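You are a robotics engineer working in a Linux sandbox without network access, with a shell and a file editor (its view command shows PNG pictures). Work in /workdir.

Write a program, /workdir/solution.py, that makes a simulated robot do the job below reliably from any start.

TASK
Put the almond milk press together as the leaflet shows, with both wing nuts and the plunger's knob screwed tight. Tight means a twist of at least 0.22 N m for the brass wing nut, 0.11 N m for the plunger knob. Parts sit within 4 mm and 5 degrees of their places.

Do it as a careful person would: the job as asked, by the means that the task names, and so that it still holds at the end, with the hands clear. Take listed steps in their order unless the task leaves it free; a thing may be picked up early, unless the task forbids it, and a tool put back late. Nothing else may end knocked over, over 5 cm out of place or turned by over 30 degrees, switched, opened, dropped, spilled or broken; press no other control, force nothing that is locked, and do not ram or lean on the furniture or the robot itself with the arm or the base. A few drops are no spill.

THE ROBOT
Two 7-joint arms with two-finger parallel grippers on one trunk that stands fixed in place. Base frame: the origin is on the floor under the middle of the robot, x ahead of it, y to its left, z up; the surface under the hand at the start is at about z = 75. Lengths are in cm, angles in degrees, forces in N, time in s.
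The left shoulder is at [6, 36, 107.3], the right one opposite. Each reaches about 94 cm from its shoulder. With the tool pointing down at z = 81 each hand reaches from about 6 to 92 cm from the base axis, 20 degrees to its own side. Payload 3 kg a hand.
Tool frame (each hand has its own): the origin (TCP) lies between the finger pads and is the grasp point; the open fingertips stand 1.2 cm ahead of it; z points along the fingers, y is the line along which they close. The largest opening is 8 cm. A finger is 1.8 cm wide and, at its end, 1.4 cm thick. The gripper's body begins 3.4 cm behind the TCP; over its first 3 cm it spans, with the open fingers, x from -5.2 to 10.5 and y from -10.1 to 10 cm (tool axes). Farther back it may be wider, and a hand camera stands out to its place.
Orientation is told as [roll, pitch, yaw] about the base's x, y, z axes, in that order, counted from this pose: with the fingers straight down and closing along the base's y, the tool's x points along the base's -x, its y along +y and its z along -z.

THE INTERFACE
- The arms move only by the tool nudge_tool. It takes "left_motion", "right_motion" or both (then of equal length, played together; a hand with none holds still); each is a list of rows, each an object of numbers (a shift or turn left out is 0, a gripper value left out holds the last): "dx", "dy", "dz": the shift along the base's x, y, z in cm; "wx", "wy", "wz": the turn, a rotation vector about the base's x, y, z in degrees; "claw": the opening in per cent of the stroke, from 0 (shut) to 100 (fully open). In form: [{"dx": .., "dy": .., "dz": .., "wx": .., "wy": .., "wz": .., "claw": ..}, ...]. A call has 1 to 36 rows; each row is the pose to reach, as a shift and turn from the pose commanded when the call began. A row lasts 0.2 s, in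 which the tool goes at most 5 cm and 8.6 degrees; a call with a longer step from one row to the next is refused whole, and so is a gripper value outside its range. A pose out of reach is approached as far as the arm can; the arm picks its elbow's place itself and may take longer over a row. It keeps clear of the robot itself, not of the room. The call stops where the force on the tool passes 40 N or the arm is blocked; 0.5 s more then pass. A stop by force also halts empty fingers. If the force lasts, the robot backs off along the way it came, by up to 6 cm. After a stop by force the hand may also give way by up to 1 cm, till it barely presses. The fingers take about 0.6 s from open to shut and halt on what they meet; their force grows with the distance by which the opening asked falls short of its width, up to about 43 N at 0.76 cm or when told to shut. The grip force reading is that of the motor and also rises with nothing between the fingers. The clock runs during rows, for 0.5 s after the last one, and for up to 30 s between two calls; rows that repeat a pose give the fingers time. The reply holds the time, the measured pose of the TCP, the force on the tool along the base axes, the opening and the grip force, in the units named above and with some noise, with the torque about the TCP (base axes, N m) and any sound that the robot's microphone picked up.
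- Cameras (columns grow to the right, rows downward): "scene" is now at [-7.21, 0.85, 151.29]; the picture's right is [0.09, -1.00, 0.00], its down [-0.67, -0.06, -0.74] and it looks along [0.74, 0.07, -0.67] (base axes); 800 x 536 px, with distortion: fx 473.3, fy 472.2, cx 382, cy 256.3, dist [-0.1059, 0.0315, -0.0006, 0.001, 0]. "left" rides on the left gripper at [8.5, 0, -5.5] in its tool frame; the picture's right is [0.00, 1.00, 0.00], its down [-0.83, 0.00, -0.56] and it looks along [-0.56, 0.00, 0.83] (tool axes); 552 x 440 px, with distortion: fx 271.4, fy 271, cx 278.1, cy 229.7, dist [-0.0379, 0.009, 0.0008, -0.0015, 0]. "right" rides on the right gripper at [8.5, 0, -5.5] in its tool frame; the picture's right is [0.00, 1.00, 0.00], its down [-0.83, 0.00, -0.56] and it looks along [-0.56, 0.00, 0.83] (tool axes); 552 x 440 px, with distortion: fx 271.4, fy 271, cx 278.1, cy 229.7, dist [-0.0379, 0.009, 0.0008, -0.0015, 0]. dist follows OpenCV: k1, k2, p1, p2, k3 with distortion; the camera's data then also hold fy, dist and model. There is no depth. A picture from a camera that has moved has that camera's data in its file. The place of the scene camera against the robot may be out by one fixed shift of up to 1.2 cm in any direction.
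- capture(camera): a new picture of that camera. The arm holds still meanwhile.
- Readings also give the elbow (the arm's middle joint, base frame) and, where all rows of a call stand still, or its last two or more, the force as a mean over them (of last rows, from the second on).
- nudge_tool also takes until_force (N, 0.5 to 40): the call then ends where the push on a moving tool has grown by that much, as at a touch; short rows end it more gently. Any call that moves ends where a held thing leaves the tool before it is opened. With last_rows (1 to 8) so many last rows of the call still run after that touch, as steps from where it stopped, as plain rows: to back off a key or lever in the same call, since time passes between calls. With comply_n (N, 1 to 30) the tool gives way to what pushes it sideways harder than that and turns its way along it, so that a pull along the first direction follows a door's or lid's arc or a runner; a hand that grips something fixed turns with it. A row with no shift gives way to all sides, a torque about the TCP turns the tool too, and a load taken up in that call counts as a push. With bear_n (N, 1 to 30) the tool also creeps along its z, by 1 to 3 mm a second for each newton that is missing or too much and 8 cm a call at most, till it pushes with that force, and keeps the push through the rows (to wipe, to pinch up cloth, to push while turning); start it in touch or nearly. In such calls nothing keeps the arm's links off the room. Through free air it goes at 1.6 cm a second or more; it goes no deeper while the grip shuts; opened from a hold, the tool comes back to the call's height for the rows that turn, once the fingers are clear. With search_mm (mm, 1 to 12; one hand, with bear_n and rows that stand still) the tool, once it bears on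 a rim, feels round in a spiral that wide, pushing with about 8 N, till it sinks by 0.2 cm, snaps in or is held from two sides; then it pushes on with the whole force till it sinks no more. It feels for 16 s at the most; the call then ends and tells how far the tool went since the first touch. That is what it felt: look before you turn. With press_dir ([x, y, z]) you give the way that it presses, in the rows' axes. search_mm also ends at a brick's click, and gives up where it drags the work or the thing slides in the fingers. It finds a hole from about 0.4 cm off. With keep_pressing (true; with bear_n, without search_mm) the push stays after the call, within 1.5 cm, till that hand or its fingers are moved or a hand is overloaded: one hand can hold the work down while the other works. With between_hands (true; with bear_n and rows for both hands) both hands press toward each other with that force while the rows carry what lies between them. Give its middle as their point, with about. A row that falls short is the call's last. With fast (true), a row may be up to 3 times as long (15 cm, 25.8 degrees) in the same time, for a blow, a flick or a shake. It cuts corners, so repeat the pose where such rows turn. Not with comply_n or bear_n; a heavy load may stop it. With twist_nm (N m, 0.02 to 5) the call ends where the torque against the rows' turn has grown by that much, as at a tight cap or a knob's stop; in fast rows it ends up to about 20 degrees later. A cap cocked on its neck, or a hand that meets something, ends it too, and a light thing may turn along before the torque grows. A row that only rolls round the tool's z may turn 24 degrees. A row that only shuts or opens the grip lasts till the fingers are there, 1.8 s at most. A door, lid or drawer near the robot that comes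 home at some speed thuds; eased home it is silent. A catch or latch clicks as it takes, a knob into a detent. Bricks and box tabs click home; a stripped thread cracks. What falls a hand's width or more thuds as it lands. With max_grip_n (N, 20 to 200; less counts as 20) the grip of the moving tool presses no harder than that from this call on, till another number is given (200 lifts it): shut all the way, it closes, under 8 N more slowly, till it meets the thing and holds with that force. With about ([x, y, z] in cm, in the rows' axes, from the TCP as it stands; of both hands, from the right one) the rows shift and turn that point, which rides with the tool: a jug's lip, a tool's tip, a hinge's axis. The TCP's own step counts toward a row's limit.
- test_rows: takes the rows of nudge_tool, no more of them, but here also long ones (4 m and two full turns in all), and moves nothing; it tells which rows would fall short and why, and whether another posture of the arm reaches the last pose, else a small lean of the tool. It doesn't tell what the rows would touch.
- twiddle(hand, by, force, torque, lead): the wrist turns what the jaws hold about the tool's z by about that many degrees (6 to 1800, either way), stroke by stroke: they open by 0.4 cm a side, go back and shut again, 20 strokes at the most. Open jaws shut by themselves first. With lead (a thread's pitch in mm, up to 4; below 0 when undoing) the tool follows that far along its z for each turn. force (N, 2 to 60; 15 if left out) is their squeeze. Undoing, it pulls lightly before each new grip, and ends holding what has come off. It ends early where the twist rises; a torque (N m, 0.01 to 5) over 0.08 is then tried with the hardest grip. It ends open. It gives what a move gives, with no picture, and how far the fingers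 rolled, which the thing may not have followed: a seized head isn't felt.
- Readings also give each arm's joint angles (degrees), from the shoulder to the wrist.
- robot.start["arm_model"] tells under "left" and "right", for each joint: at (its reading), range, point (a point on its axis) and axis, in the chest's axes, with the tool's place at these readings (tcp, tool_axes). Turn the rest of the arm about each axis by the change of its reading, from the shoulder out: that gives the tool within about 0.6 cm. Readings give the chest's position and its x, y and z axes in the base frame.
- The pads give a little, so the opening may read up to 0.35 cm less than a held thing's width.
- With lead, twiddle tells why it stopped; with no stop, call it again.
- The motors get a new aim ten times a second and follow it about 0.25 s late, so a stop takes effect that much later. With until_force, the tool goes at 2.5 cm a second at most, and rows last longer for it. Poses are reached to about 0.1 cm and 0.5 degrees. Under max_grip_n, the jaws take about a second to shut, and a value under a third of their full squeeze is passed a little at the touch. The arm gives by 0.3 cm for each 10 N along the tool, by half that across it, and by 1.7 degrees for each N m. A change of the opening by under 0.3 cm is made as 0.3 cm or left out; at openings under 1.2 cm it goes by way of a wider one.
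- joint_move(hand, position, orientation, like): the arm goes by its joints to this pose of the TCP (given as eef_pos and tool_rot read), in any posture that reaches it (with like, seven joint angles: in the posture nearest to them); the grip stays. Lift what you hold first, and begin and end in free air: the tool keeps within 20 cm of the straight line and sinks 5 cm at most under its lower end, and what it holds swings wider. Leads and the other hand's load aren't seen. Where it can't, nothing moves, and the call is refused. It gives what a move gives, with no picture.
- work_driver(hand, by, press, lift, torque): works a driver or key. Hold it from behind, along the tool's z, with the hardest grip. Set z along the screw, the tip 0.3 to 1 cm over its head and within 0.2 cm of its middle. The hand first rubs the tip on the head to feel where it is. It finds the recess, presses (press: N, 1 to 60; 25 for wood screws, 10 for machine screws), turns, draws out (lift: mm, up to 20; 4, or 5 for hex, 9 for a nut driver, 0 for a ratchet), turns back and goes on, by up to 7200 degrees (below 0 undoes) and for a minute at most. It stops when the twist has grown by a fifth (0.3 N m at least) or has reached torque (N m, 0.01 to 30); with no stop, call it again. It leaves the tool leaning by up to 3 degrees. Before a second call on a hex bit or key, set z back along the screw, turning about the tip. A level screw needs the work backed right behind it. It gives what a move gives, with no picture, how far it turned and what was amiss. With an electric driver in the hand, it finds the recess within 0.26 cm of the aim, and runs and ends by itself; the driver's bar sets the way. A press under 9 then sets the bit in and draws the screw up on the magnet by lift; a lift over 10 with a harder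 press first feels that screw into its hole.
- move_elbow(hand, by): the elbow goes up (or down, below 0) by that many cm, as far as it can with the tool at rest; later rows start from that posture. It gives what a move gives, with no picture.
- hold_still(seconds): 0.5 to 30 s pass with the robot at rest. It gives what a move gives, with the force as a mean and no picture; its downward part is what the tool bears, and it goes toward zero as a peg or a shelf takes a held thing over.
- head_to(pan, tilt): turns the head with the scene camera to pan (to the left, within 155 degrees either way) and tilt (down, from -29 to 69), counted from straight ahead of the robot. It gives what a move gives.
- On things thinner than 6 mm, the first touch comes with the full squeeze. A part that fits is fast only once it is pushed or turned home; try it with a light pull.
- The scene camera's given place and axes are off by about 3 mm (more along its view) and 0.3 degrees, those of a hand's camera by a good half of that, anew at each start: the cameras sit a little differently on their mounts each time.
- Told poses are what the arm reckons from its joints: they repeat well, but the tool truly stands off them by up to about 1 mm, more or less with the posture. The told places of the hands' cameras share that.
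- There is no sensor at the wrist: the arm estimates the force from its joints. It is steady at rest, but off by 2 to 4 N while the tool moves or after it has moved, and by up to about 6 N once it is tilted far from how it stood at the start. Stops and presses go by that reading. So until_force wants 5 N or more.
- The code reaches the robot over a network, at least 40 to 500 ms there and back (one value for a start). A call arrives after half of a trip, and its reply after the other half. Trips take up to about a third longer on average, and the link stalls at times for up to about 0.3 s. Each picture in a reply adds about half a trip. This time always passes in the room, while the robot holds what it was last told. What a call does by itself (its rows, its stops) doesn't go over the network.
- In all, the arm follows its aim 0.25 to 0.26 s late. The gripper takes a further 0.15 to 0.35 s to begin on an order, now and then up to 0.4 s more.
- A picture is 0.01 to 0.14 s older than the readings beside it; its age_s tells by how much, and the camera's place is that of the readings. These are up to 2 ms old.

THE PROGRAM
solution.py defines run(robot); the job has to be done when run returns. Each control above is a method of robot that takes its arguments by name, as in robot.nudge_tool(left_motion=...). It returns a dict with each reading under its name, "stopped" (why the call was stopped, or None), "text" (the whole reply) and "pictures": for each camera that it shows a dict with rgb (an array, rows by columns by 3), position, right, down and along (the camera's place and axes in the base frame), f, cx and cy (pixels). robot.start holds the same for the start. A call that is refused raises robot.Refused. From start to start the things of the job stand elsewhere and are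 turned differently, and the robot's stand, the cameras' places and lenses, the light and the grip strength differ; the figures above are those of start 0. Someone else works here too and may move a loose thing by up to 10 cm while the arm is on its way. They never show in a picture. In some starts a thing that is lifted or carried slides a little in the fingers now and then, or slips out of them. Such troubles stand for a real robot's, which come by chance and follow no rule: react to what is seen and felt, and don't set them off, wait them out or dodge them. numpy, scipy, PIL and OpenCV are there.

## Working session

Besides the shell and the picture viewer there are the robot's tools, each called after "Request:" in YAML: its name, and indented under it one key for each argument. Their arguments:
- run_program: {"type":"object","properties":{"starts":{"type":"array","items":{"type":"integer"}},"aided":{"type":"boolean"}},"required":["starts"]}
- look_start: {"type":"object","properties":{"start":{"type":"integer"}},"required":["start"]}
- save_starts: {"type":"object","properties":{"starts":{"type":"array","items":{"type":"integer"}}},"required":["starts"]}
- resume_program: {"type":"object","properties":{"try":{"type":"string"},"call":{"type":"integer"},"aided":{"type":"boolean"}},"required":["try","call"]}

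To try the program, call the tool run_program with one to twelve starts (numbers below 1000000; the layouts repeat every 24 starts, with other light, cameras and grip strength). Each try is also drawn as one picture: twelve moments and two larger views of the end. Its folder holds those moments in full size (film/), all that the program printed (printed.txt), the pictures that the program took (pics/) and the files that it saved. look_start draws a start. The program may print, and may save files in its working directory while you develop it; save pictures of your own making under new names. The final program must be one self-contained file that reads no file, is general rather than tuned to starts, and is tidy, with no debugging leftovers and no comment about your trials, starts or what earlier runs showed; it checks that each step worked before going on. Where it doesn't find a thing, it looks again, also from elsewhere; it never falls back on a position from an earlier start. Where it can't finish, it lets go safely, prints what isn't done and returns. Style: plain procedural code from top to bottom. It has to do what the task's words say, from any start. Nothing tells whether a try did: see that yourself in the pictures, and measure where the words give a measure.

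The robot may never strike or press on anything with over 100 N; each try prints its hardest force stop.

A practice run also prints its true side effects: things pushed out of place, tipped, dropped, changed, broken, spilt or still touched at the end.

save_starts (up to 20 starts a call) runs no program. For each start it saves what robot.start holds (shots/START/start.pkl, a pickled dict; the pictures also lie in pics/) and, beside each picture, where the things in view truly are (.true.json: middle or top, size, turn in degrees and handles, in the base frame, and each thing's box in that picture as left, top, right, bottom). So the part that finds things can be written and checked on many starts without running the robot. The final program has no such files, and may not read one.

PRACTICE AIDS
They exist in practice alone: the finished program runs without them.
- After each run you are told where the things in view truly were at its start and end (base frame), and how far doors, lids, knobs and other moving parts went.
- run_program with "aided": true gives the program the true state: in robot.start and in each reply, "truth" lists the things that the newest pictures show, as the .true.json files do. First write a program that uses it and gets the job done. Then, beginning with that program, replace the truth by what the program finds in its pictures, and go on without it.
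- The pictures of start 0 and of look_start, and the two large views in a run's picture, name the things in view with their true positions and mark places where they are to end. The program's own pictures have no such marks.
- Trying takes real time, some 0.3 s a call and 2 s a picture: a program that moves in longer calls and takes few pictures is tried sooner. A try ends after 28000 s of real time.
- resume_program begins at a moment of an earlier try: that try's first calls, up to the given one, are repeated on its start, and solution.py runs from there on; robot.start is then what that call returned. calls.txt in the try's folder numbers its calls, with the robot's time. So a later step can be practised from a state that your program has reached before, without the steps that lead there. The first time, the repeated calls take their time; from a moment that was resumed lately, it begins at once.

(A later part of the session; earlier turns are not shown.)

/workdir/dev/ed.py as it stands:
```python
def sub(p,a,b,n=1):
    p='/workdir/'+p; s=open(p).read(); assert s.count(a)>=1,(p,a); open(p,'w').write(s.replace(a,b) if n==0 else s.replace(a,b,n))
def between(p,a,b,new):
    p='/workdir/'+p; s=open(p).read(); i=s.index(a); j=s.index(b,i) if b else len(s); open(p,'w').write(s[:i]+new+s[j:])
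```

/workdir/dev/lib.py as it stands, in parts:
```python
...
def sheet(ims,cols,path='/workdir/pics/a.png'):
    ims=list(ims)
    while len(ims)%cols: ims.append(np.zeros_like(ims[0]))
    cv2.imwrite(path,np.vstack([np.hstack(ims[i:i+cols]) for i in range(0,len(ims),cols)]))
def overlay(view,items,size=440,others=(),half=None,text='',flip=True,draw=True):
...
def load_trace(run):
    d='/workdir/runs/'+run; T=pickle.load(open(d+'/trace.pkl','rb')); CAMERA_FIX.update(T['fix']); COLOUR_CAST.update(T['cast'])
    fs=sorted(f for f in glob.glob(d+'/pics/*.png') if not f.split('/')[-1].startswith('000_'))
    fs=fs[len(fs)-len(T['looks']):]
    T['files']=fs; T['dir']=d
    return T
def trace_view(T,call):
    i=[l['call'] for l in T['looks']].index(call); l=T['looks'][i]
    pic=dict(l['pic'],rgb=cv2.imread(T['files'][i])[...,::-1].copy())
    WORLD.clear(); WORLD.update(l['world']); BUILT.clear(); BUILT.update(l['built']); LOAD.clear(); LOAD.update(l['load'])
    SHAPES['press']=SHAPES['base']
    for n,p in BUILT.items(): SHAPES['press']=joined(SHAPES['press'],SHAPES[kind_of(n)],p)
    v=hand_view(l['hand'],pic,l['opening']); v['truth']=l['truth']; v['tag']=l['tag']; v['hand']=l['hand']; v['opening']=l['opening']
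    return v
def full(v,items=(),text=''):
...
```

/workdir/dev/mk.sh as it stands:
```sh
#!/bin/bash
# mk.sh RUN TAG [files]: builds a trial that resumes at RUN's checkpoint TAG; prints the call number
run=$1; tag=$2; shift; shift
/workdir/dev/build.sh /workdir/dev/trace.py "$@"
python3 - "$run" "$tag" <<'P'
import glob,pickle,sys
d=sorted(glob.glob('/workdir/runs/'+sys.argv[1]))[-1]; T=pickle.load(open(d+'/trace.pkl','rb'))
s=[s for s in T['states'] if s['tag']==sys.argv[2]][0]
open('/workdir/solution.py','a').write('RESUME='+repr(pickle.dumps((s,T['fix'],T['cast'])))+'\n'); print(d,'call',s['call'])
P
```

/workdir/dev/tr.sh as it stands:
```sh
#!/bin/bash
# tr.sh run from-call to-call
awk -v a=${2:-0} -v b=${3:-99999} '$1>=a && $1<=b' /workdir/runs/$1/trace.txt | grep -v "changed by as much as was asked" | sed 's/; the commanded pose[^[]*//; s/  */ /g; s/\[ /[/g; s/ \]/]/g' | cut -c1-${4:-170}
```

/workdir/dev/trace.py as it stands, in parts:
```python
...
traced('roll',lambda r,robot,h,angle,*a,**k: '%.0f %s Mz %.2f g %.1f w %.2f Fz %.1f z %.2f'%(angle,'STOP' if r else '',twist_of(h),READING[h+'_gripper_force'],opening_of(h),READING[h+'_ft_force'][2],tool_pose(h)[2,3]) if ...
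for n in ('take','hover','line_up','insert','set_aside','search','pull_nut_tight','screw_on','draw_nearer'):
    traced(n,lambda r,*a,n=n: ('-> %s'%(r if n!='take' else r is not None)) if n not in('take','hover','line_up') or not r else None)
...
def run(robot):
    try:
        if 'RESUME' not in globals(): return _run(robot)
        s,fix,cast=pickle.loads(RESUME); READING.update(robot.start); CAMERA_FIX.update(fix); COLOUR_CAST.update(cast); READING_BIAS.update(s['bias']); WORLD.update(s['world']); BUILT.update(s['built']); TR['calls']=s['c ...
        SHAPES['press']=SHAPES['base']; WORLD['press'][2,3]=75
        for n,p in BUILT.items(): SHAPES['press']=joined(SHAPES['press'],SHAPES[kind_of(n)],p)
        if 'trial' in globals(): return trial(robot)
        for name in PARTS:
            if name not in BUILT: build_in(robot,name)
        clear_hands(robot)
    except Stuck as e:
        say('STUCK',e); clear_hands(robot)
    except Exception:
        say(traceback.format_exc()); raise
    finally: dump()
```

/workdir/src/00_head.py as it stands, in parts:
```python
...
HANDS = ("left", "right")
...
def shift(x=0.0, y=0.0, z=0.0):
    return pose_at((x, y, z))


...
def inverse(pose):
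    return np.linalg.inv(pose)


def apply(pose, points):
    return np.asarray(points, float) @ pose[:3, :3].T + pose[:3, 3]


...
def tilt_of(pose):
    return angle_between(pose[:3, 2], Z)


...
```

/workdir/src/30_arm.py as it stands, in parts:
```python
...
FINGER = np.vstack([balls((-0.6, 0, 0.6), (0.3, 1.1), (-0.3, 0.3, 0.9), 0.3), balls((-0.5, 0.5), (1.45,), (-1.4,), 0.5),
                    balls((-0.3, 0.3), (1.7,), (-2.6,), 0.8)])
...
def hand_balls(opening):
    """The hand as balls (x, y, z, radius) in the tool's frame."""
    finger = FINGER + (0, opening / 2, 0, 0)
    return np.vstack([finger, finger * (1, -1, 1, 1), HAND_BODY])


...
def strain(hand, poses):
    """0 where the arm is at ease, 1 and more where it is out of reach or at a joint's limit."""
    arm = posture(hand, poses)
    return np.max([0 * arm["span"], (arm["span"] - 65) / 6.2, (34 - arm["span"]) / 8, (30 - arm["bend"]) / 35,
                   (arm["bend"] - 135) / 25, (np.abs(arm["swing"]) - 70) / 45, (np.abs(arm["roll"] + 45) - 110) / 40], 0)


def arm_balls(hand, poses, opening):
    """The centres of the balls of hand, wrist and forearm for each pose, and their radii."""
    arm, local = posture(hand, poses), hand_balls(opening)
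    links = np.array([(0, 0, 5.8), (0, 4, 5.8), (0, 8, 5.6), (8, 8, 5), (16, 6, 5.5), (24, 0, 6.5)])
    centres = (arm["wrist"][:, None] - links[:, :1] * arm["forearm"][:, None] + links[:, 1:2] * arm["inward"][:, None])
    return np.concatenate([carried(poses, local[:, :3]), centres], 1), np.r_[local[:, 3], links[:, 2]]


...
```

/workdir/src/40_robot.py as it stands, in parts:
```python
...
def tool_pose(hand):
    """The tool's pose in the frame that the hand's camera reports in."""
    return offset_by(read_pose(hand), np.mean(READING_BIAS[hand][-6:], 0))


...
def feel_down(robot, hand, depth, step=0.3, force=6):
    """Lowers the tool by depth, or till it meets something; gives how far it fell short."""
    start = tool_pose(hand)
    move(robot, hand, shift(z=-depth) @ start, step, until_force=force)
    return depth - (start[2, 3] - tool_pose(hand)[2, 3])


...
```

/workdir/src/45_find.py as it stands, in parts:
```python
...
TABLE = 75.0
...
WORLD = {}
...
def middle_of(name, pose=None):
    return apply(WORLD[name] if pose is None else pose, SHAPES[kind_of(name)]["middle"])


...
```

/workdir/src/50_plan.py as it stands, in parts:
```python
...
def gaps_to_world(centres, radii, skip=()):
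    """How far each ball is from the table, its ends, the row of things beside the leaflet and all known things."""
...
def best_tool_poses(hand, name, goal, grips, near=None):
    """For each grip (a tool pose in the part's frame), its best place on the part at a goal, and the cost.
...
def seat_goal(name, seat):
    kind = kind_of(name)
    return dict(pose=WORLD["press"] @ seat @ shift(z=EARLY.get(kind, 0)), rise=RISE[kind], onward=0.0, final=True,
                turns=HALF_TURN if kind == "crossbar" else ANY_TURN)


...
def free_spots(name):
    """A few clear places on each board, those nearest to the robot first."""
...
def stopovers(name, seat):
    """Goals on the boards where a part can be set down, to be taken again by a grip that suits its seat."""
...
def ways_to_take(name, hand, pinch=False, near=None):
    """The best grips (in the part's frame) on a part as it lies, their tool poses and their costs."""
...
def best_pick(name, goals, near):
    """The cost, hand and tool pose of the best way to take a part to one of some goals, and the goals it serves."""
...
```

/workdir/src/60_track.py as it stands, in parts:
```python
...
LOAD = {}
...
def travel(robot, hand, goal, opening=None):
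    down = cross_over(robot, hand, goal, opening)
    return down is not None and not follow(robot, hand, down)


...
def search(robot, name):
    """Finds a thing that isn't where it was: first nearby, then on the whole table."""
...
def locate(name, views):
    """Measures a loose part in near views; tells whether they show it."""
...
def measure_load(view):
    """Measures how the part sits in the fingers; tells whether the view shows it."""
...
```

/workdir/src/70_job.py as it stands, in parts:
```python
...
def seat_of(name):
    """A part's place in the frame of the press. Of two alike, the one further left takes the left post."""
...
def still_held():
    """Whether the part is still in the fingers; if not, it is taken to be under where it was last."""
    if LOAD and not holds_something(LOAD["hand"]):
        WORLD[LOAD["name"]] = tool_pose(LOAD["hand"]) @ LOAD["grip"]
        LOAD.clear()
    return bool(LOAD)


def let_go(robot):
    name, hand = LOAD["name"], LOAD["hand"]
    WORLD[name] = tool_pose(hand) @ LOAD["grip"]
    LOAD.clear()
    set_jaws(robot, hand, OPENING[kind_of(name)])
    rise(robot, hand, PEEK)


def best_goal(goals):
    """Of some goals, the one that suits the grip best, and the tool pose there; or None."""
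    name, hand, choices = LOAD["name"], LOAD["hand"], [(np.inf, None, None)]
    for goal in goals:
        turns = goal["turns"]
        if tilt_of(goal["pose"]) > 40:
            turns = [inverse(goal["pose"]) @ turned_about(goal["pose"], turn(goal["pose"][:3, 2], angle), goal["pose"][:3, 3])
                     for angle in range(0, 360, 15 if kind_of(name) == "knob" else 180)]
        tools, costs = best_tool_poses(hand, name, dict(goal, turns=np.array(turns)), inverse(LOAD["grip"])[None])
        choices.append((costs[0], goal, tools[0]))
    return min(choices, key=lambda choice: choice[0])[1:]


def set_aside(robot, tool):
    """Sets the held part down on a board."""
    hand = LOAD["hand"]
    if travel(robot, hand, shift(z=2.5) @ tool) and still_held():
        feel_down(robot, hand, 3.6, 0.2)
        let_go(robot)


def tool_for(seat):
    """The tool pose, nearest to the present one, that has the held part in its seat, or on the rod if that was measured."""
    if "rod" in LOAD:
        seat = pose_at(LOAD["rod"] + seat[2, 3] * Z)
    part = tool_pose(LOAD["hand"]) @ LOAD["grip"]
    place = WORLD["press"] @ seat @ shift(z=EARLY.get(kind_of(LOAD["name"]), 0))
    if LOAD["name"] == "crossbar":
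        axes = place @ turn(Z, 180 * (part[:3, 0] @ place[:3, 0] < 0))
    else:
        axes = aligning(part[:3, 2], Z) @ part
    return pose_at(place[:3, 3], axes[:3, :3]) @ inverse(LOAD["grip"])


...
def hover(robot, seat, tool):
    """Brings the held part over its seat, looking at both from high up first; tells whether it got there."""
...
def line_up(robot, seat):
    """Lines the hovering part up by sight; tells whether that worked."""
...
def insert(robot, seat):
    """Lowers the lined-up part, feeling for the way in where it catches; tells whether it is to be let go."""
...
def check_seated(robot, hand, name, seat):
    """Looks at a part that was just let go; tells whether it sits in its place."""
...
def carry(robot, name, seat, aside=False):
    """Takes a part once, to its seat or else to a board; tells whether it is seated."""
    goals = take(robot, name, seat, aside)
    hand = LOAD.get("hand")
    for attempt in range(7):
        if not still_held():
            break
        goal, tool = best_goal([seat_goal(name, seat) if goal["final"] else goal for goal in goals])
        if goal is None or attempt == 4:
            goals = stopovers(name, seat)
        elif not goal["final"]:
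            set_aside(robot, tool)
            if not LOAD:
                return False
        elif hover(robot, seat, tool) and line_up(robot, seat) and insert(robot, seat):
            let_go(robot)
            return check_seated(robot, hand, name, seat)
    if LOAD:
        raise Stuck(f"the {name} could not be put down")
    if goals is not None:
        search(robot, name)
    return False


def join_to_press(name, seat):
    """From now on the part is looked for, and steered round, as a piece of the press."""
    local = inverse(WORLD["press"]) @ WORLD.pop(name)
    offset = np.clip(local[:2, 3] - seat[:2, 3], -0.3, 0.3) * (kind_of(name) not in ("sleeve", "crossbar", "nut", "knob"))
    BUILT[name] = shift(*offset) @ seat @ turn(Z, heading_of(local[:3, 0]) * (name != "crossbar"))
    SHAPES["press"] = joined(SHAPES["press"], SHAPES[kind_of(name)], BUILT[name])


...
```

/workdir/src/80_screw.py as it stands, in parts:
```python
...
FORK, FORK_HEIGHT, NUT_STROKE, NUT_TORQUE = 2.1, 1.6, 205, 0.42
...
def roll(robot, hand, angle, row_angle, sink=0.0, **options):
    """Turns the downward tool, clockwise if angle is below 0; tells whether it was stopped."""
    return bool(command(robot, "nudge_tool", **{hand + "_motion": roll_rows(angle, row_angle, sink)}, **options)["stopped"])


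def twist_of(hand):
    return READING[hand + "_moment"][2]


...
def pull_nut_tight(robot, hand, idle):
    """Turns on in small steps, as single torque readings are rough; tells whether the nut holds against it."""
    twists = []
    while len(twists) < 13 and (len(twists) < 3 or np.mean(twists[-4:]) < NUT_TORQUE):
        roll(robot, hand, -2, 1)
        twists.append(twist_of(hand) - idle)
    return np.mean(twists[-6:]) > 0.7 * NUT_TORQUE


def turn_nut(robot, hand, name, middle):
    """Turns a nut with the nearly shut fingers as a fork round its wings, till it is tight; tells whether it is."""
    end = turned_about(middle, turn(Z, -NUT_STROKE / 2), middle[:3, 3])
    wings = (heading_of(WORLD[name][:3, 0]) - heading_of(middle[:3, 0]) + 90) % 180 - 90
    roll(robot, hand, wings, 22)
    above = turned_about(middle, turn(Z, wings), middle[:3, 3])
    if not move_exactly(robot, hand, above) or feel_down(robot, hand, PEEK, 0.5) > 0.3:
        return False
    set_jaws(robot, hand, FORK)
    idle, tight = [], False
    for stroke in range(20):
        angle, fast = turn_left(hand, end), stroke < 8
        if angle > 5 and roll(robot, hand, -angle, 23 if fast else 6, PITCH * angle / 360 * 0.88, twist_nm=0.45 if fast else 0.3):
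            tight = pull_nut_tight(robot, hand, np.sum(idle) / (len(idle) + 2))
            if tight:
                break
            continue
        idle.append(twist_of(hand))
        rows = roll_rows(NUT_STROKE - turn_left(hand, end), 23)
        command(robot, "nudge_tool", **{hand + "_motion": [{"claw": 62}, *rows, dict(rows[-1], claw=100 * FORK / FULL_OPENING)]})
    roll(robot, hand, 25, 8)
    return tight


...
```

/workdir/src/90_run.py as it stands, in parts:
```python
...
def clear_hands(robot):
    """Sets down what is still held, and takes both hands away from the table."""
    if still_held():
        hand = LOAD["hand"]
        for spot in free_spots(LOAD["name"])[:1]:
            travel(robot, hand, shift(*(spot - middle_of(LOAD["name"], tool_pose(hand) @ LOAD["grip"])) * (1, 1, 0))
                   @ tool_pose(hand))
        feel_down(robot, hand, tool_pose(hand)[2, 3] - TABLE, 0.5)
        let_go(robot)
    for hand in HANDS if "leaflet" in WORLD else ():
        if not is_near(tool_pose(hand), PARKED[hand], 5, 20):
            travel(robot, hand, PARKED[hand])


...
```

```bash
cd /workdir/dev; ./tr.sh 020_start6 213 400 200; cat ../runs/020_start6/printed.txt | tail
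```

```text
 213 371.1 ===== nut 1
 213 371.1 best_pick nut 1 cost 4.3 left [50.6 -23. 76.3] slant 4 span 66 swing 5 bend 45 roll 72 goals 1
 217 377.9 find nut 1 s0.66 [51.3 -22.8 75.6] t90
 217 377.9 locate True s0.66 nut 1@[51.3 -22.8 75.6] t90 e[-0.01 0.07 -0.16] T90
 217 377.9 best_pick nut 1 cost 4.0 left [50.6 -23. 76.5] slant 12 span 65 swing 17 bend 42 roll 83 goals 1
 224 388.2 measure_load True s0.78 w3.59 nut 1@[51.4 -22.7 79.6] t85 e[0.02 0.05 -0.09] T85 grip [-0.79 -0. 1.01 0.96 -0.01 -0.29]
 224 388.2 best_goal final True left [69.4 -8.4 94.4] slant 73 span 65 swing 83 bend 71 roll -56
 227 396.0 measure_load True s0.70 w3.55 nut 1@[70.1 -8.1 99.1] t4 e[-0.06 0.01 0.01] T5 grip [-0.86 -0. 1.08 0.93 -0. -0.36]
 227 396.0 locate_press True s0.63 press@[69.9 -0.3 84.1] t0 e[0.01 0.03 0.06] T0 yaw 91.3
 230 399.0 measure_load True s0.71 w3.55 nut 1@[70.1 -8.1 94.6] t0 e[-0.03 0.01 0.01] T1 grip [-0.85 0. 1.07 0.93 0. -0.36]
 230 399.0 locate_press True s0.64 press@[69.9 -0.3 84.1] t0 e[0.04 -0.03 0.06] T0 yaw 91.5
 234 403.5 feel_down of 1.60 short 0.85 F[1.4, 1.0, 1.5] stop
 235 406.1 insert -> True
 238 409.1 locate_press True s0.61 press@[69.9 -0.3 84.1] t0 e[-0.05 0.08 0.06] T0 yaw 91.6
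 238 409.1 check_seated True s0.71 nut 1@[70.1 -8.1 93.4] t0 e[-0.03 0.12 -0.02] T0 off [0.04 0.09 -0.]
 244 423.0 locate_press True s0.58 press@[69.9 -0.4 84.1] t0 e[-0.11 0.03 0.06] T0 yaw 91.2
 244 423.0 measure_on_press True s0.38 nut 1@[70. -8.2 93.3] t1 e[-0.06 0.03 -0.08] T0 z 92.28
 254 435.2 roll -144 Mz 0.02 g 1.0 w 2.13 Fz 0.7 z 93.94
 256 441.6 roll -205 Mz 0.00 g 0.6 w 2.13 Fz -1.4 z 93.91
 258 448.9 roll -205 Mz -0.10 g 0.6 w 2.13 Fz -0.7 z 93.81
 260 455.8 roll -205 Mz -0.21 g 0.1 w 2.11 Fz -1.7 z 93.76
 262 462.6 roll -205 Mz -0.10 g 0.7 w 2.13 Fz -1.7 z 93.73
 264 469.1 roll -205 Mz 0.15 g 0.8 w 2.15 Fz -2.3 z 93.66
 266 476.3 roll -205 Mz -0.02 g 0.4 w 2.07 Fz -0.1 z 93.60
 268 482.7 roll -205 Mz -0.09 g 1.0 w 2.09 Fz -1.0 z 93.50
 270 494.3 roll -205 Mz 0.04 g 1.3 w 2.11 Fz -1.2 z 93.44
 272 507.9 roll -205 Mz 0.02 g 1.0 w 2.13 Fz -0.3 z 93.35
 274 521.1 roll -205 Mz 0.03 g 0.5 w 2.13 Fz -0.3 z 93.29
 276 533.9 roll -205 Mz -0.06 g 0.2 w 2.15 Fz -1.2 z 93.26
 278 542.8 ! right {'twist_nm': 0.3} stopped in row 20 (right hand): the torque grew by the amount asked[] F [0.3, -1.1, -1.9] z 93.27
 278 542.8 roll -205 STOP Mz -0.11 g 0.0 w 2.22 Fz -1.9 z 93.24
 279 543.9 roll -2 Mz -0.18 g 0.1 w 2.22 Fz -1.3 z 93.25
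 280 544.9 roll -2 Mz -0.14 g 0.0 w 2.22 Fz -1.5 z 93.28
 281 546.4 roll -2 Mz 0.26 g 19.3 w 1.71 Fz -1.3 z 93.28
 282 547.4 roll -2 Mz -0.23 g 0.0 w 2.15 Fz -0.8 z 93.29
 283 548.4 roll -2 Mz -0.17 g 0.0 w 2.15 Fz -1.2 z 93.30
 284 549.9 roll -2 Mz 0.25 g 21.6 w 1.73 Fz -0.9 z 93.28
 285 550.9 roll -2 Mz -0.17 g 0.1 w 2.05 Fz -0.9 z 93.28
 286 551.9 roll -2 Mz -0.13 g 1.1 w 2.11 Fz -1.4 z 93.26
 287 553.4 roll -2 Mz 0.39 g 22.2 w 1.79 Fz -2.1 z 93.26
 288 554.4 roll -2 Mz -0.06 g 0.1 w 2.13 Fz -0.4 z 93.25
 289 555.9 roll -2 Mz 0.34 g 14.6 w 2.07 Fz -0.7 z 93.26
 290 556.9 roll -2 Mz 0.70 g 14.9 w 2.07 Fz -1.5 z 93.26
 291 557.9 roll -2 Mz 0.47 g 14.4 w 2.07 Fz -1.1 z 93.28
 291 557.9 pull_nut_tight -> True
 295 562.6 locate_press True s0.41 press@[70. -0.2 84.1] t0 e[-0.27 -0.02 0.06] T0 yaw 89.4
 295 562.6 measure_on_press True s0.36 nut 1@[69.9 -8. 92.6] t1 e[-0.06 -0.01 -0.] T0 z 91.56
 295 562.6 screw_on -> True
 295 562.6 ===== nut 2
 295 562.6 best_pick nut 2 cost inf - goals 1
 295 562.6 best_pick nut 2 cost 12.0 left [52.4 38.8 76.5] slant 0 span 39 swing 0 bend 14 roll -0 goals 48
 301 582.9 find nut 2 s0.51 [52.7 38.8 75.7] t126
 301 582.9 locate True s0.51 nut 2@[52.7 38.8 75.7] t126 e[-0.14 -0.02 -0.04] T122
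 301 582.9 best_pick nut 2 cost inf - goals 1
 301 582.9 best_pick nut 2 cost 11.6 left [52.2 38.8 76.5] slant 0 span 39 swing -0 bend 13 roll 0 goals 48
 308 592.6 measure_load True s0.74 w3.50 nut 2@[52.6 38.9 79.7] t123 e[-0.23 0.02 -0.07] T122 grip [-0.4 0.13 0.69 0.74 -0.4 0.54]
 308 592.6 best_goal none
 308 592.6 best_goal none
 308 592.6 best_goal none
 308 592.6 best_goal none
 308 592.6 best_goal none
 308 592.6 best_goal none
 308 592.6 best_goal none
 308 592.6 STUCK the nut 2 could not be put down
 311 630.1 feel_down of 5.44 short 2.38 F[0.8, 0.8, -0.4] stop
```

```bash
cd /workdir/dev; cat > t14.py <<'E'
from lib import *
T=load_trace('020_start6')
v=trace_view(T,301); name='nut 2'
print(locate(name,[v]),WORLD[name])
seat=seat_of(name); t0=time.time(); goals=stopovers(name,seat); print(len(goals),time.time()-t0)
cost,hand,tool,served=best_pick(name,goals,{'left':v['tool']}); print(cost,hand,tool)
LOAD.update(name=name,hand=hand,grip=inverse(tool)@WORLD[name]); g0=LOAD['grip']; print('grip',g0)
g,t=best_goal(goals); print(g and g['pose'],t)
v=trace_view(T,308); print(LOAD['grip']); measure_load(v); print(LOAD['grip'])
g,t=best_goal(goals); print(g and g['pose'],t)
for gr in (g0,LOAD['grip']):
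  for g in goals[:4]:
    tools=g['pose']@g['turns']@inverse(gr)
    for tl in tools:
        WORLD[name]=g['pose']
        c,r=arm_balls('left',tl[None],5.0); gp=gaps_to_world(c,r)[0]; gs=gaps_to_world(c,r,[name])[0]
        print(tl[:3,3],round(180-tilt_of(tl)),strain('left',tl[None]),gp[:2*len(FINGER)].min().round(2),gs[:2*len(FINGER)].min().round(2),gp[2*len(FINGER):].min().round(2))
sheet([full(v,[('nut',WORLD[name])])],1)
E
python3 t14.py
```

```text
True [[ 0.559 -0.421 -0.715 53.335]
 [-0.826 -0.363 -0.431 39.164]
 [-0.078  0.831 -0.551 76.298]
 [ 0.     0.     0.     1.   ]]
48 9.918566703796387
11.442199901967635 left [[-1.    -0.019  0.    52.146]
 [-0.019  1.     0.    38.708]
 [-0.    -0.    -1.    76.528]
 [ 0.     0.     0.     1.   ]]
grip [[-0.542  0.428  0.723 -1.198]
 [-0.836 -0.355 -0.417  0.432]
 [ 0.078 -0.831  0.551  0.23 ]
 [ 0.     0.     0.     1.   ]]
None None
[[-0.493  0.516  0.701 -1.163]
 [-0.87  -0.272 -0.412  0.374]
 [-0.022 -0.812  0.583  0.139]
 [ 0.     0.     0.     1.   ]]
[[-0.488  0.463  0.74  -1.167]
 [-0.872 -0.285 -0.397  0.541]
 [ 0.027 -0.839  0.544  0.126]
 [ 0.     0.     0.     1.   ]]
None None
[60.421 21.722 78.302] 34 [0.] -0.13 -0.13 1.71
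[61.034 21.722 76.587] 146 [0.877] -2.99 -2.99 -25.55
[60.405 21.553 78.302] 34 [0.36] -0.13 -0.13 2.2
[60.936 21.859 76.587] 146 [1.271] -2.99 -2.99 -25.55
[60.475 21.398 78.302] 34 [1.141] -0.13 -0.13 2.2
[60.781 21.929 76.587] 146 [1.659] -2.99 -2.99 -25.55
[60.612 21.3   78.302] 34 [0.738] -0.13 -0.13 1.94
[60.612 21.913 76.587] 146 [2.196] -2.99 -2.99 -25.55
[60.627 21.632 78.245] 33 [0.] 0.04 0.04 2.21
[60.829 21.632 76.644] 147 [0.909] -2.67 -2.67 -25.71
[60.628 21.578 78.245] 33 [0.285] 0.04 0.04 2.72
[60.802 21.679 76.644] 147 [1.202] -2.67 -2.67 -25.71
[60.655 21.532 78.245] 33 [1.022] 0.04 0.04 2.72
[60.756 21.706 76.644] 147 [1.815] -2.67 -2.67 -25.71
[60.702 21.505 78.245] 33 [0.825] 0.04 0.04 2.4
[60.702 21.707 76.644] 147 [2.012] -2.67 -2.67 -25.71
```

```bash
cd /workdir/dev; python3 - <<'E'
from ed import *
between('src/70_job.py','def best_goal(goals):','def tool_for(seat):','''def best_goal(goals):
    """Of some goals, the one that suits the grip best, and the tool pose there; or None."""
    name, hand, choices = LOAD["name"], LOAD["hand"], [(np.inf, None, None)]
    for goal in goals:
        raised = dict(goal, pose=shift(z=0 if goal["final"] else 0.8) @ goal["pose"])
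        tools, costs = best_tool_poses(hand, name, raised, inverse(LOAD["grip"])[None])
        choices.append((costs[0], goal, tools[0]))
    return min(choices, key=lambda choice: choice[0])[1:]


def set_aside(robot, tool):
    """Sets the held part down on a board."""
    hand = LOAD["hand"]
    if travel(robot, hand, shift(z=1.5) @ tool) and still_held():
        feel_down(robot, hand, 3.4, 0.2)
        let_go(robot)


def put_down(robot):
    """Sets the held part down on a free spot, just as it is held."""
    name, hand = LOAD["name"], LOAD["hand"]
    for spot in free_spots(name)[:1]:
        way = (spot - middle_of(name, tool_pose(hand) @ LOAD["grip"])) * (1, 1, 0)
        travel(robot, hand, shift(*way) @ tool_pose(hand))
    feel_down(robot, hand, tool_pose(hand)[2, 3] - TABLE, 0.5)
    let_go(robot)


''')
between('src/70_job.py','    for attempt in range(7):\n        if not still_held():','def join_to_press','''    for attempt in range(7):
        if not still_held():
            break
        goal, tool = best_goal([seat_goal(name, seat) if goal["final"] else goal for goal in goals])
        if goal is None and not any(goal["final"] for goal in goals):
            break
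        if goal is None or attempt == 4:
            goals = stopovers(name, seat)
        elif not goal["final"]:
            set_aside(robot, tool)
            if not LOAD:
                return False
        elif hover(robot, seat, tool) and line_up(robot, seat) and insert(robot, seat):
            let_go(robot)
            return check_seated(robot, hand, name, seat)
    if still_held():
        put_down(robot)
    if goals is not None:
        search(robot, name)
    return False


''')
between('src/90_run.py','    if still_held():\n','    for hand in HANDS if','''    if still_held():
        put_down(robot)
''')
between('src/80_screw.py','    twists = []\n    while','def turn_nut','''    twists = []
    for _ in range(18):
        roll(robot, hand, -2, 1)
        twists.append(twist_of(hand) - idle)
        if sum(twists[-4:]) / 4 > NUT_TORQUE:
            return True
    return False


''')
sub('dev/trace.py',"if 'RESUME' not in globals(): return","if 'RESUME' not in globals() or robot.start['time_s']<1: return")
sub('dev/trace.py',"'set_aside',","'set_aside','put_down',")
E
cd ..; dev/mk.sh 017_start6 "nut 1"
```

```text
/workdir/runs/017_start6 call 213
```

Request:
resume_program:
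  try: "017_start6"
  call: 213
  aided: true

```text
start 6: the program ran to its end; ended at 925 s after 270 calls; force stops 0; side effects: none; picture: runs/021_start6/film.png
truly, at the start (base frame, cm): press base middle [70.0, 0.0, 84.0], turned -90.0 degrees; milk bowl middle [75.6, 22.7, 78.2], turned -90.0 degrees; white sieve stand middle [55.4, 4.1, 76.0], turned 122.0 degrees; sieve disc middle [56.1, -39.3, 76.8], turned 148.0 degrees; perforated cylinder middle [82.2, -10.7, 78.7], turned -5.0 degrees; plunger middle [79.4, -34.0, 84.4], turned -44.0 degrees; walnut crossbar middle [68.8, 40.5, 76.8], turned 0.0 degrees; black spacer sleeve middle [71.8, 33.0, 82.4], turned -90.0 degrees; black spacer sleeve middle [68.3, -30.0, 82.4], turned -90.0 degrees; plunger knob middle [68.5, -39.7, 77.8], turned 23.0 degrees; brass wing nut middle [52.8, 38.8, 75.7], turned -58.0 degrees; brass wing nut middle [51.3, -22.9, 75.8], turned -74.0 degrees; drying board middle [68.8, 29.5, 76.5], turned -90.0 degrees; drying board middle [68.8, -29.5, 76.5], turned -90.0 degrees; lid middle [98.5, 27.5, 84.9], turned -75.0 degrees; press leaflet middle [99.1, -0.5, 88.3], turned -89.0 degrees
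truly, at the end (base frame, cm): press base middle [70.0, -0.4, 84.0], turned -89.0 degrees; milk bowl middle [70.1, -0.4, 79.4], turned -112.0 degrees; white sieve stand middle [70.1, -0.2, 78.6], turned 61.0 degrees; perforated cylinder middle [70.0, -0.2, 82.7], turned 27.0 degrees; plunger middle [70.0, -0.3, 87.4], turned -20.0 degrees; walnut crossbar middle [70.0, -0.4, 90.8], turned -88.0 degrees; black spacer sleeve middle [69.8, 7.5, 83.6], turned -163.0 degrees; black spacer sleeve middle [70.2, -8.1, 83.6], turned -90.0 degrees; plunger knob middle [68.3, -40.2, 77.8], turned 26.0 degrees; brass wing nut middle [67.8, -17.5, 77.1], turned 9.0 degrees; brass wing nut middle [70.2, -8.2, 92.6], turned 94.0 degrees
```

```bash
cd /workdir/dev; ./tr.sh 021_start6 225 500 190 | grep -v " roll -205 Mz"; tail -3 ../runs/021_start6/printed.txt
```

```text
 227 396.6 measure_load True s0.66 w3.59 nut 1@[70.1 -8.1 100.1] t0 e[-0.01 0.08 -0.07] T1 grip [-0.47 -0. 0.92 0.98 0.02 -0.21]
 227 396.6 locate_press True s0.63 press@[69.9 -0.3 84.1] t0 e[-0.01 -0. 0.06] T0 yaw 91.2
 230 399.6 measure_load True s0.67 w3.59 nut 1@[70. -8.1 94.6] t0 e[-0.08 0.09 -0.01] T0 grip [-0.45 -0. 0.9 0.98 0.01 -0.21]
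 230 399.6 locate_press True s0.60 press@[69.9 -0.3 84.1] t0 e[0. -0.01 0.06] T0 yaw 91.5
 234 404.1 feel_down of 1.60 short 0.88 F[1.0, -0.9, 1.9] stop
 235 406.7 insert -> True
 238 409.9 locate_press True s0.60 press@[69.9 -0.3 84.1] t0 e[-0.05 0.06 0.06] T0 yaw 91.7
 238 409.9 check_seated True s0.67 nut 1@[70.1 -8.1 93.4] t0 e[-0.1 0.11 -0.02] T0 off [0.05 0.08 -0.]
 244 423.8 locate_press True s0.57 press@[69.9 -0.4 84.1] t0 e[-0.08 -0.02 0.06] T0 yaw 91.2
 244 423.8 measure_on_press True s0.38 nut 1@[70.1 -8.2 93.4] t1 e[-0.1 -0.02 -0.03] T0 z 92.33
 254 436.4 roll -143 Mz -0.01 g 1.0 w 2.11 Fz -0.4 z 94.00
 278 548.7 ! right {'twist_nm': 0.3} stopped in row 19 (right hand): the torque grew by the amount asked[] F [1.1, -1.6, -1.2] z 93.3
 278 548.7 roll -205 STOP Mz -0.08 g 0.0 w 2.17 Fz -1.2 z 93.26
 279 549.7 roll -2 Mz -0.18 g 0.0 w 2.17 Fz -0.4 z 93.26
 280 550.7 roll -2 Mz -0.17 g 0.1 w 2.17 Fz 0.3 z 93.27
 281 552.3 roll -2 Mz 0.15 g 14.1 w 1.99 Fz -0.6 z 93.27
 282 553.3 roll -2 Mz 0.23 g 14.3 w 1.98 Fz -2.2 z 93.27
 283 554.3 roll -2 Mz 0.41 g 14.1 w 1.98 Fz -1.2 z 93.27
 284 555.3 roll -2 Mz 0.37 g 13.7 w 1.98 Fz -0.9 z 93.27
 285 556.3 roll -2 Mz 0.42 g 13.8 w 1.98 Fz -0.8 z 93.27
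 286 557.3 roll -2 Mz 0.41 g 14.4 w 1.99 Fz 0.1 z 93.27
 286 557.3 pull_nut_tight -> True
 290 562.0 locate_press True s0.60 press@[69.9 -0.4 84.1] t0 e[-0.07 -0.01 0.06] T0 yaw 91.2
 290 562.0 measure_on_press True s0.57 nut 1@[70.1 -8.2 92.6] t0 e[-0.1 -0.01 -0.01] T0 z 91.55
 290 562.0 screw_on -> True
 290 562.0 ===== nut 2
 290 562.0 best_pick nut 2 cost inf - goals 1
 290 562.0 best_pick nut 2 cost 12.0 left [52.4 38.8 76.5] slant 0 span 39 swing 0 bend 14 roll -0 goals 48
 296 584.0 find nut 2 s0.56 [52.7 38.8 75.7] t121
 296 584.0 locate True s0.56 nut 2@[52.7 38.8 75.7] t121 e[-0.1 -0.03 -0.04] T122
 296 584.0 best_pick nut 2 cost inf - goals 1
 296 584.0 best_pick nut 2 cost 11.3 left [52.2 38.8 76.5] slant 0 span 39 swing 0 bend 13 roll -2 goals 48
 303 598.4 measure_load False s0.13 w1.84 nut 2@[52.7 38.8 79.7] t121 e[0.31 0.47 -0.23] T125 grip [-0.47 0.05 0.85 0.74 -0.43 0.51]
 303 598.4 best_goal final False left [60.8 21.5 79.2] slant 31 span 49 swing 59 bend 36 roll -79
 307 612.4 feel_down of 3.40 short 0.65 F[-0.2, -0.1, 0.4] stop
 309 615.3 set_aside -> None
 309 615.3 best_pick nut 2 cost 3.0 left [61.1 22.2 77.6] slant 18 span 52 swing -28 bend 39 roll -132 goals 1
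 311 618.6 find nut 2 s0.39 [61.9 21.3 76.8] t90
 311 618.6 find nut 2 s0.28 [61.5 20.7 76.8] t92
 311 618.6 find nut 2 s0.39 [61.9 21.3 76.8] t90
 311 618.6 locate False s0.39 nut 2@[60.7 21.6 77.] t90 e[-1.26 0.35 0.19] T90
 318 631.8 find nut 2 s0.35 [62.2 21.9 76.7] t115
 334 648.6 find nut 2 s0.44 [62. 21.3 76.7] t91
 334 648.6 search -> None
 334 648.6 best_pick nut 2 cost 3.2 left [61.7 22. 77.3] slant 19 span 47 swing -36 bend 18 roll -89 goals 1
 340 661.1 find nut 2 s0.48 [61.9 21.2 76.7] t90
 340 661.1 locate True s0.64 nut 2@[61.9 21.2 76.7] t91 e[-0.1 -0.01 -0.07] T90
 340 661.1 best_pick nut 2 cost 2.7 left [61.6 21.9 77.3] slant 19 span 47 swing -35 bend 19 roll -88 goals 1
 344 668.3 feel_down of 3.40 short 0.04 F[0.4, 0.4, 0.5] stop
 346 671.1 ! left {} stopped in row 3 (left hand): the held thing left the tool[] F [2.3, -1.1, -0.7] z 79.21
 352 679.8 find nut 2 s0.48 [62.7 21.1 76.8] t90
 352 679.8 search -> None
 352 679.8 best_pick nut 2 cost 3.0 left [62.8 21.8 77.4] slant 18 span 51 swing -35 bend 32 roll -117 goals 1
 356 689.0 find nut 2 s0.41 [62.7 21.1 76.8] t93
 356 689.0 locate True s0.69 nut 2@[62.6 21.1 76.7] t91 e[-0.19 -0.03 -0.09] T90
 356 689.0 best_pick nut 2 cost 2.5 left [62.7 21.8 77.3] slant 19 span 51 swing -37 bend 32 roll -118 goals 1
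 363 699.5 measure_load False s0.28 w1.56 nut 2@[62.3 21. 80.1] t91 e[-0.45 0.19 -1.03] T97 grip [-0.37 -0.26 1.42 0.95 -0. -0.31]
 363 699.5 best_goal final True left [70. 8.6 94.2] slant 72 span 64 swing -68 bend 89 roll 51
 366 707.6 measure_load False s0.21 w1.56 nut 2@[69.8 7.5 99.3] t0 e[-0.2 -0.92 0.05] T8 grip [-0.37 -0.26 1.42 0.95 -0. -0.31]
 366 707.6 locate_press True s0.60 press@[69.9 -0.2 84.1] t0 e[-0.13 0.17 0.06] T0 yaw 91.1
 369 711.0 measure_load False s0.25 w1.56 nut 2@[69.7 7.5 94.6] t0 e[-0.22 -0.92 0.01] T8 grip [-0.37 -0.26 1.42 0.95 -0. -0.31]
 369 711.0 line_up -> False
 369 711.0 best_goal final True left [69.9 8.8 94.2] slant 72 span 64 swing -68 bend 89 roll 50
 371 713.2 measure_load False s0.20 w1.58 nut 2@[69.8 7.5 96.6] t0 e[-0.23 -0.95 -0.05] T8 grip [-0.37 -0.26 1.42 0.95 -0. -0.31]
 371 713.2 locate_press True s0.60 press@[69.9 -0.2 84.1] t0 e[-0.11 0.2 0.06] T0 yaw 91.0
 374 716.5 measure_load False s0.20 w1.58 nut 2@[69.7 7.6 94.6] t0 e[-0.25 -0.97 0.04] T8 grip [-0.37 -0.26 1.42 0.95 -0. -0.31]
 374 716.5 line_up -> False
 374 716.5 best_goal final True left [69.9 8.8 94.2] slant 72 span 64 swing -68 bend 89 roll 50
 376 718.6 measure_load False s0.21 w1.58 nut 2@[69.7 7.6 96.6] t0 e[-0.28 -1. -0.] T8 grip [-0.37 -0.26 1.42 0.95 -0. -0.31]
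 376 718.6 locate_press True s0.61 press@[69.9 -0.2 84.1] t0 e[-0.13 0.18 0.06] T0 yaw 91.0
 379 721.9 measure_load False s0.21 w1.58 nut 2@[69.8 7.5 94.6] t0 e[-0.22 -0.96 -0.02] T9 grip [-0.37 -0.26 1.42 0.95 -0. -0.31]
 379 721.9 line_up -> False
 379 721.9 best_goal final True left [69.9 8.8 94.2] slant 72 span 64 swing -68 bend 89 roll 50
 381 724.0 measure_load False s0.22 w1.58 nut 2@[69.7 7.6 96.6] t0 e[-0.18 -0.94 -0.02] T8 grip [-0.37 -0.26 1.42 0.95 -0. -0.31]
 381 724.0 locate_press True s0.60 press@[69.9 -0.2 84.1] t0 e[-0.09 0.2 0.06] T0 yaw 91.0
 384 727.1 measure_load False s0.22 w1.58 nut 2@[69.8 7.6 94.6] t0 e[-0.25 -0.94 0.03] T8 grip [-0.37 -0.26 1.42 0.95 -0. -0.31]
 384 727.1 line_up -> False
 384 727.1 best_goal final True left [70. 8.9 94.2] slant 72 span 64 swing -68 bend 89 roll 50
 384 727.1 best_goal final False left [60.1 -20.9 79.5] slant 28 span 64 swing 36 bend 25 roll 13
 388 751.9 feel_down of 3.40 short 0.49 F[0.5, -1.3, -0.3] stop
 390 754.5 set_aside -> None
 390 754.5 best_pick nut 2 cost 3.0 left [60.4 -20.9 77.4] slant 18 span 65 swing -9 bend 28 roll -21 goals 1
 392 757.1 find nut 2 s0.32 [60.3 -23.9 76.9] t89
 392 757.1 find nut 2 s0.74 [59.5 -24. 77.] t0
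 392 757.1 locate True s0.74 nut 2@[59.5 -24. 77.] t0 e[-0.07 0.1 -0.01] T0
 392 757.1 best_pick nut 2 cost 0.8 right [59.6 -24.1 78.2] slant 6 span 47 swing 13 bend 26 roll -104 goals 1
 399 775.7 find nut 2 s0.11 [59.7 -23.7 76.9] t140
 399 775.7 find nut 2 s0.70 [61.9 -19.2 77.] t0
 399 775.7 locate True s0.70 nut 2@[61.9 -19.2 77.] t0 e[-0.02 -0.07 -0.] T0
 399 775.7 best_pick nut 2 cost 0.3 right [61.9 -19.2 78.2] slant 6 span 51 swing 13 bend 29 roll -103 goals 1
 401 780.7 find nut 2 s0.70 [61.8 -19.1 77.] t1
 401 780.7 locate True s0.70 nut 2@[61.8 -19.1 77.] t1 e[-0.08 0. -0.02] T0
 401 780.7 best_pick nut 2 cost 0.2 right [61.8 -19.2 78.1] slant 6 span 50 swing 14 bend 28 roll -103 goals 1
 408 791.7 measure_load True s0.68 w3.57 nut 2@[61.8 -19. 81.] t0 e[-0.07 -0.01 -0.12] T0 grip [-0.02 -0. 1.13 -0.11 0. -0.99]
 408 791.7 best_goal final True right [69.6 7.5 94.5] slant 6 span 66 swing -0 bend 57 roll 3
 409 793.5 ! right {} stopped in row 4 (right hand): the held thing left the tool['heard: thud'] F [0.7, -2.0, -1.2] z 94.8
 409 793.5 cross_over FAILED at right [61.8 -19.2 94.8] slant 6 span 50 swing 9 bend 47 roll -98 for right [69.6 7.5 97.7] slant 6 span 67 swing -0 bend 61 roll 3
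 409 793.5 hover -> False
 415 802.2 find nut 2 s0.39 [67.6 -17.6 77.] t175
 431 823.3 find nut 2 s0.45 [67.7 -17.4 76.9] t179
 431 823.3 search -> None
 431 823.3 best_pick nut 2 cost inf - goals 1
 431 823.3 best_pick nut 2 cost inf - goals 49
 439 852.8 find nut 2 s0.43 [67.7 -17.5 77.] t179
 439 852.8 locate True s0.43 nut 2@[67.7 -17.5 76.9] t178 e[-0.09 -0.01 -0.21] T180
 439 852.8 best_pick nut 2 cost inf - goals 1
 439 852.8 best_pick nut 2 cost inf - goals 49
 445 862.6 find nut 2 s0.42 [67.7 -17.5 77.] t179
 445 862.6 locate True s0.42 nut 2@[67.7 -17.5 77.] t179 e[-0.11 -0.02 -0.09] T180
 445 862.6 best_pick nut 2 cost inf - goals 1
 445 862.6 best_pick nut 2 cost inf - goals 49
 451 872.5 find nut 2 s0.40 [67.6 -17.5 77.] t178
 451 872.5 locate True s0.40 nut 2@[67.7 -17.5 77.] t179 e[-0.14 -0. -0.1] T180
 451 872.5 best_pick nut 2 cost inf - goals 1
 451 872.5 best_pick nut 2 cost inf - goals 49
 457 882.4 find nut 2 s0.42 [67.7 -17.5 77.] t178
 457 882.4 locate True s0.43 nut 2@[67.7 -17.5 77.] t179 e[-0.11 -0.01 -0.12] T180
 457 882.4 best_pick nut 2 cost inf - goals 1
 457 882.4 best_pick nut 2 cost inf - goals 49
 463 891.7 find nut 2 s0.40 [67.6 -17.5 77.] t179
 463 891.7 locate True s0.40 nut 2@[67.6 -17.5 77.] t179 e[-0.16 0. -0.08] T180
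 463 891.7 best_pick nut 2 cost inf - goals 1
 463 891.7 best_pick nut 2 cost inf - goals 49
 469 901.0 find nut 2 s0.40 [67.7 -17.5 77.] t180
 469 901.0 locate True s0.40 nut 2@[67.7 -17.5 77.] t180 e[-0.13 0. -0.1] T180
 469 901.0 best_pick nut 2 cost inf - goals 1
 469 901.0 best_pick nut 2 cost inf - goals 49
 475 910.4 find nut 2 s0.43 [67.7 -17.5 77.] t177
 475 910.4 locate True s0.44 nut 2@[67.7 -17.5 77.] t178 e[-0.12 -0. -0.11] T180
 475 910.4 best_pick nut 2 cost inf - goals 1
 475 910.4 best_pick nut 2 cost inf - goals 49
 481 919.5 find nut 2 s0.43 [67.7 -17.5 77.] t179
 481 919.5 locate True s0.43 nut 2@[67.7 -17.5 77.] t178 e[-0.1 -0. -0.13] T180
 481 919.5 STUCK found no way to take the nut 2
```

```bash
cd /workdir/dev; cat > t14.py <<'E'
from lib import *
T=load_trace('021_start6')
ims=[]
for c in (296,303,340,356,363,408):
    v=trace_view(T,c); name='nut 2'
    if v['tag']=='get_ready': locate(name,[v])
    else: WORLD[name]=v['tool']@LOAD['grip']
    print(c,WORLD[name][:3].round(2).tolist(),[(t['centre'],t['yaw'],t['tilt'],t['size']) for t in v['truth'] if 'nut' in t['name']])
    ims+=[overlay(v,[('nut',WORLD[name])],380,text=str(c),half=60)]
sheet(ims,3)
E
python3 t14.py
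```

```text
296 [[0.55, -0.42, -0.72, 53.38], [-0.83, -0.34, -0.44, 39.18], [-0.06, 0.84, -0.54, 76.31]] [([70.0, -0.4, 90.8], -88.0, 0, [19.6, 3.6, 1.6]), ([52.8, 38.8, 75.7], -58.0, 122, [3.7, 1.6, 2.1]), ([70.2, -8.2, 92.6], 94.0, 0, [3.7, 1.6, 2.1])]
303 [[0.51, -0.45, -0.74, 53.47], [-0.86, -0.25, -0.44, 39.22], [0.02, 0.86, -0.51, 80.21]] [([70.0, -0.4, 90.8], -88.0, 0, [19.6, 3.6, 1.6]), ([52.4, 38.3, 79.9], 1.0, 125, [3.7, 1.6, 2.1]), ([70.2, -8.2, 92.6], 94.0, 0, [3.7, 1.6, 2.1])]
340 [[-0.88, 0.34, -0.32, 62.22], [-0.3, 0.13, 0.95, 20.24], [0.36, 0.93, -0.01, 76.76]] [([70.0, -0.4, 90.8], -88.0, 0, [19.6, 3.6, 1.6]), ([62.0, 21.2, 76.8], -160.0, 90, [3.7, 1.6, 2.1]), ([70.2, -8.2, 92.6], 94.0, 0, [3.7, 1.6, 2.1]), ([69.5, 17.7, 39.2], -90.0, 0, [2.3, 2.3, 8.2])]
356 [[-0.92, 0.37, 0.15, 62.47], [0.14, -0.05, 0.99, 20.14], [0.37, 0.93, -0.01, 76.77]] [([70.0, -0.4, 90.8], -88.0, 0, [19.6, 3.6, 1.6]), ([62.8, 21.1, 76.8], 172.0, 90, [3.7, 1.6, 2.1]), ([70.2, -8.2, 92.6], 94.0, 0, [3.7, 1.6, 2.1]), ([69.5, 17.7, 39.2], -90.0, 0, [2.3, 2.3, 8.2])]
363 [[-0.92, 0.37, 0.14, 62.2], [0.14, -0.04, 0.99, 19.97], [0.37, 0.93, -0.01, 80.08]] [([70.0, -0.4, 90.8], -88.0, 0, [19.6, 3.6, 1.6]), ([62.8, 20.8, 81.1], 154.0, 97, [3.7, 1.6, 2.1]), ([70.2, -8.2, 92.6], 94.0, 0, [3.7, 1.6, 2.1]), ([69.5, 17.7, 39.2], -90.0, 0, [2.3, 2.3, 8.2])]
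408 [[0.96, -0.29, -0.0, 61.87], [0.29, 0.96, -0.01, -19.02], [0.01, 0.01, 1.0, 79.93]] [([70.0, -0.4, 90.8], -88.0, 0, [19.6, 3.6, 1.6]), ([61.9, -19.0, 81.1], -163.0, 0, [3.7, 1.6, 2.1]), ([70.2, -8.2, 92.6], 94.0, 0, [3.7, 1.6, 2.1]), ([80.7, -16.5, 49.8], -90.0, 0, [22.5, 31.0, 2.2])]
```

View /workdir/pics/a.png

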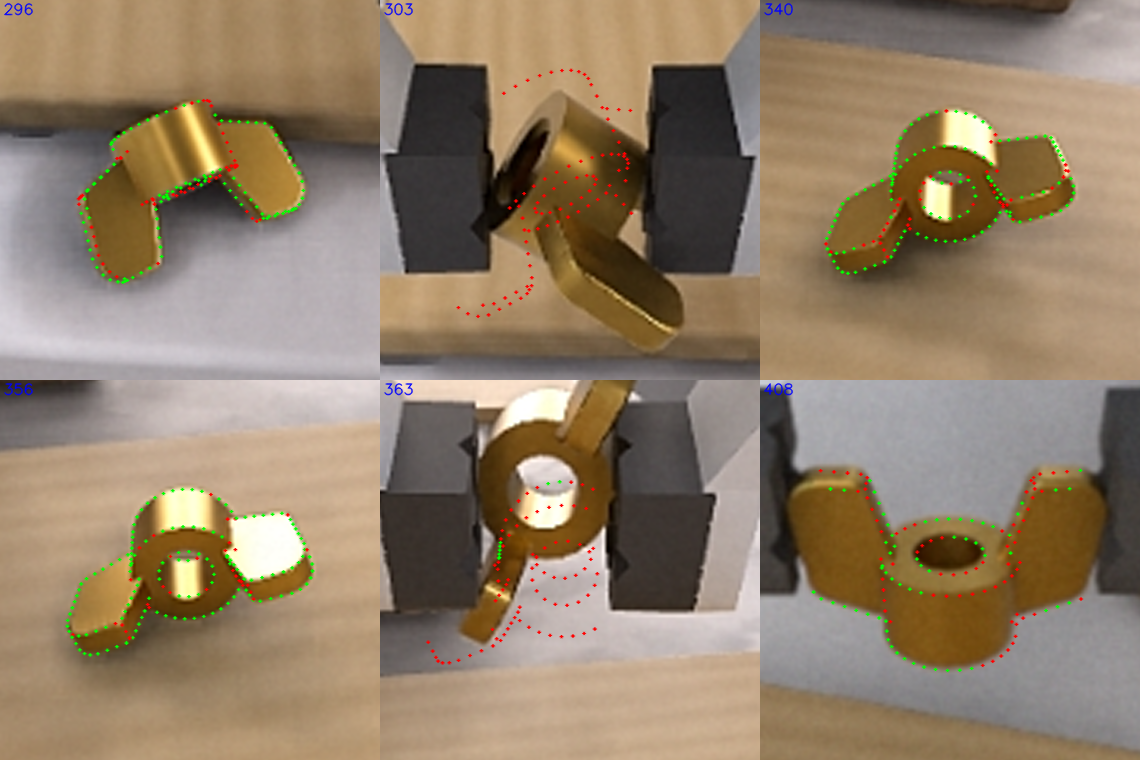

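```bash
cd /workdir/dev; cat > t14.py <<'E'
from lib import *
T=load_trace('021_start6')
v=trace_view(T,481); name='nut 2'; print(WORLD[name][:3].round(2), middle_of('knob'))
for hand in HANDS:
    for pinch in (False,True):
        g,t,c=ways_to_take(name,hand,pinch); print(hand,pinch,len(g),c[:3],[round(180-tilt_of(x)) for x in t[:60]])
goals=stopovers(name,seat_of(name))
for hand in HANDS:
    g,t,c=ways_to_take(name,hand,False)
    if len(g):
        gl=goals[0]
        for gi in g[:60:6]:
            tl=gl['pose']@gl['turns']@gi
            print([ (round(180-tilt_of(x)), round((apply(x,hand_balls(5)[:,:3])[:,2]-hand_balls(5)[:,3]).min()-76,2)) for x in tl])
sheet([full(v,[('nut',WORLD[name])])],1)
E
python3 t14.py
```

```text
[[  0.99   0.14  -0.04  67.72]
 [  0.14  -0.99  -0.   -17.5 ]
 [ -0.04  -0.    -1.    78.03]] [ 68.246 -39.74   77.745]
left False 0 [] []
left True 25 [3.485 3.768 4.158] [28, 28, 28, 28, 42, 28, 42, 14, 14, 14, 14, 28, 28, 42, 28, 42, 14, 14, 28, 14, 14, 28, 42, 14, 14]
right False 2 [0.974 0.974] [2, 2]
right True 60 [2.    2.133 2.163] [0, 0, 14, 14, 14, 0, 0, 0, 14, 0, 0, 14, 14, 28, 14, 14, 14, 14, 0, 0, 0, 14, 14, 28, 28, 0, 0, 0, 0, 14, 14, 14, 14, 28, 14, 28, 14, 14, 28, 28, 28, 28, 42, 14, 0, 0, 28, 14, 42, 42, 28, 28, 42, 0, 14, 14, 28, 42, 0, 14]
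[(90, np.float64(-3.86)), (90, np.float64(-9.76))]
```

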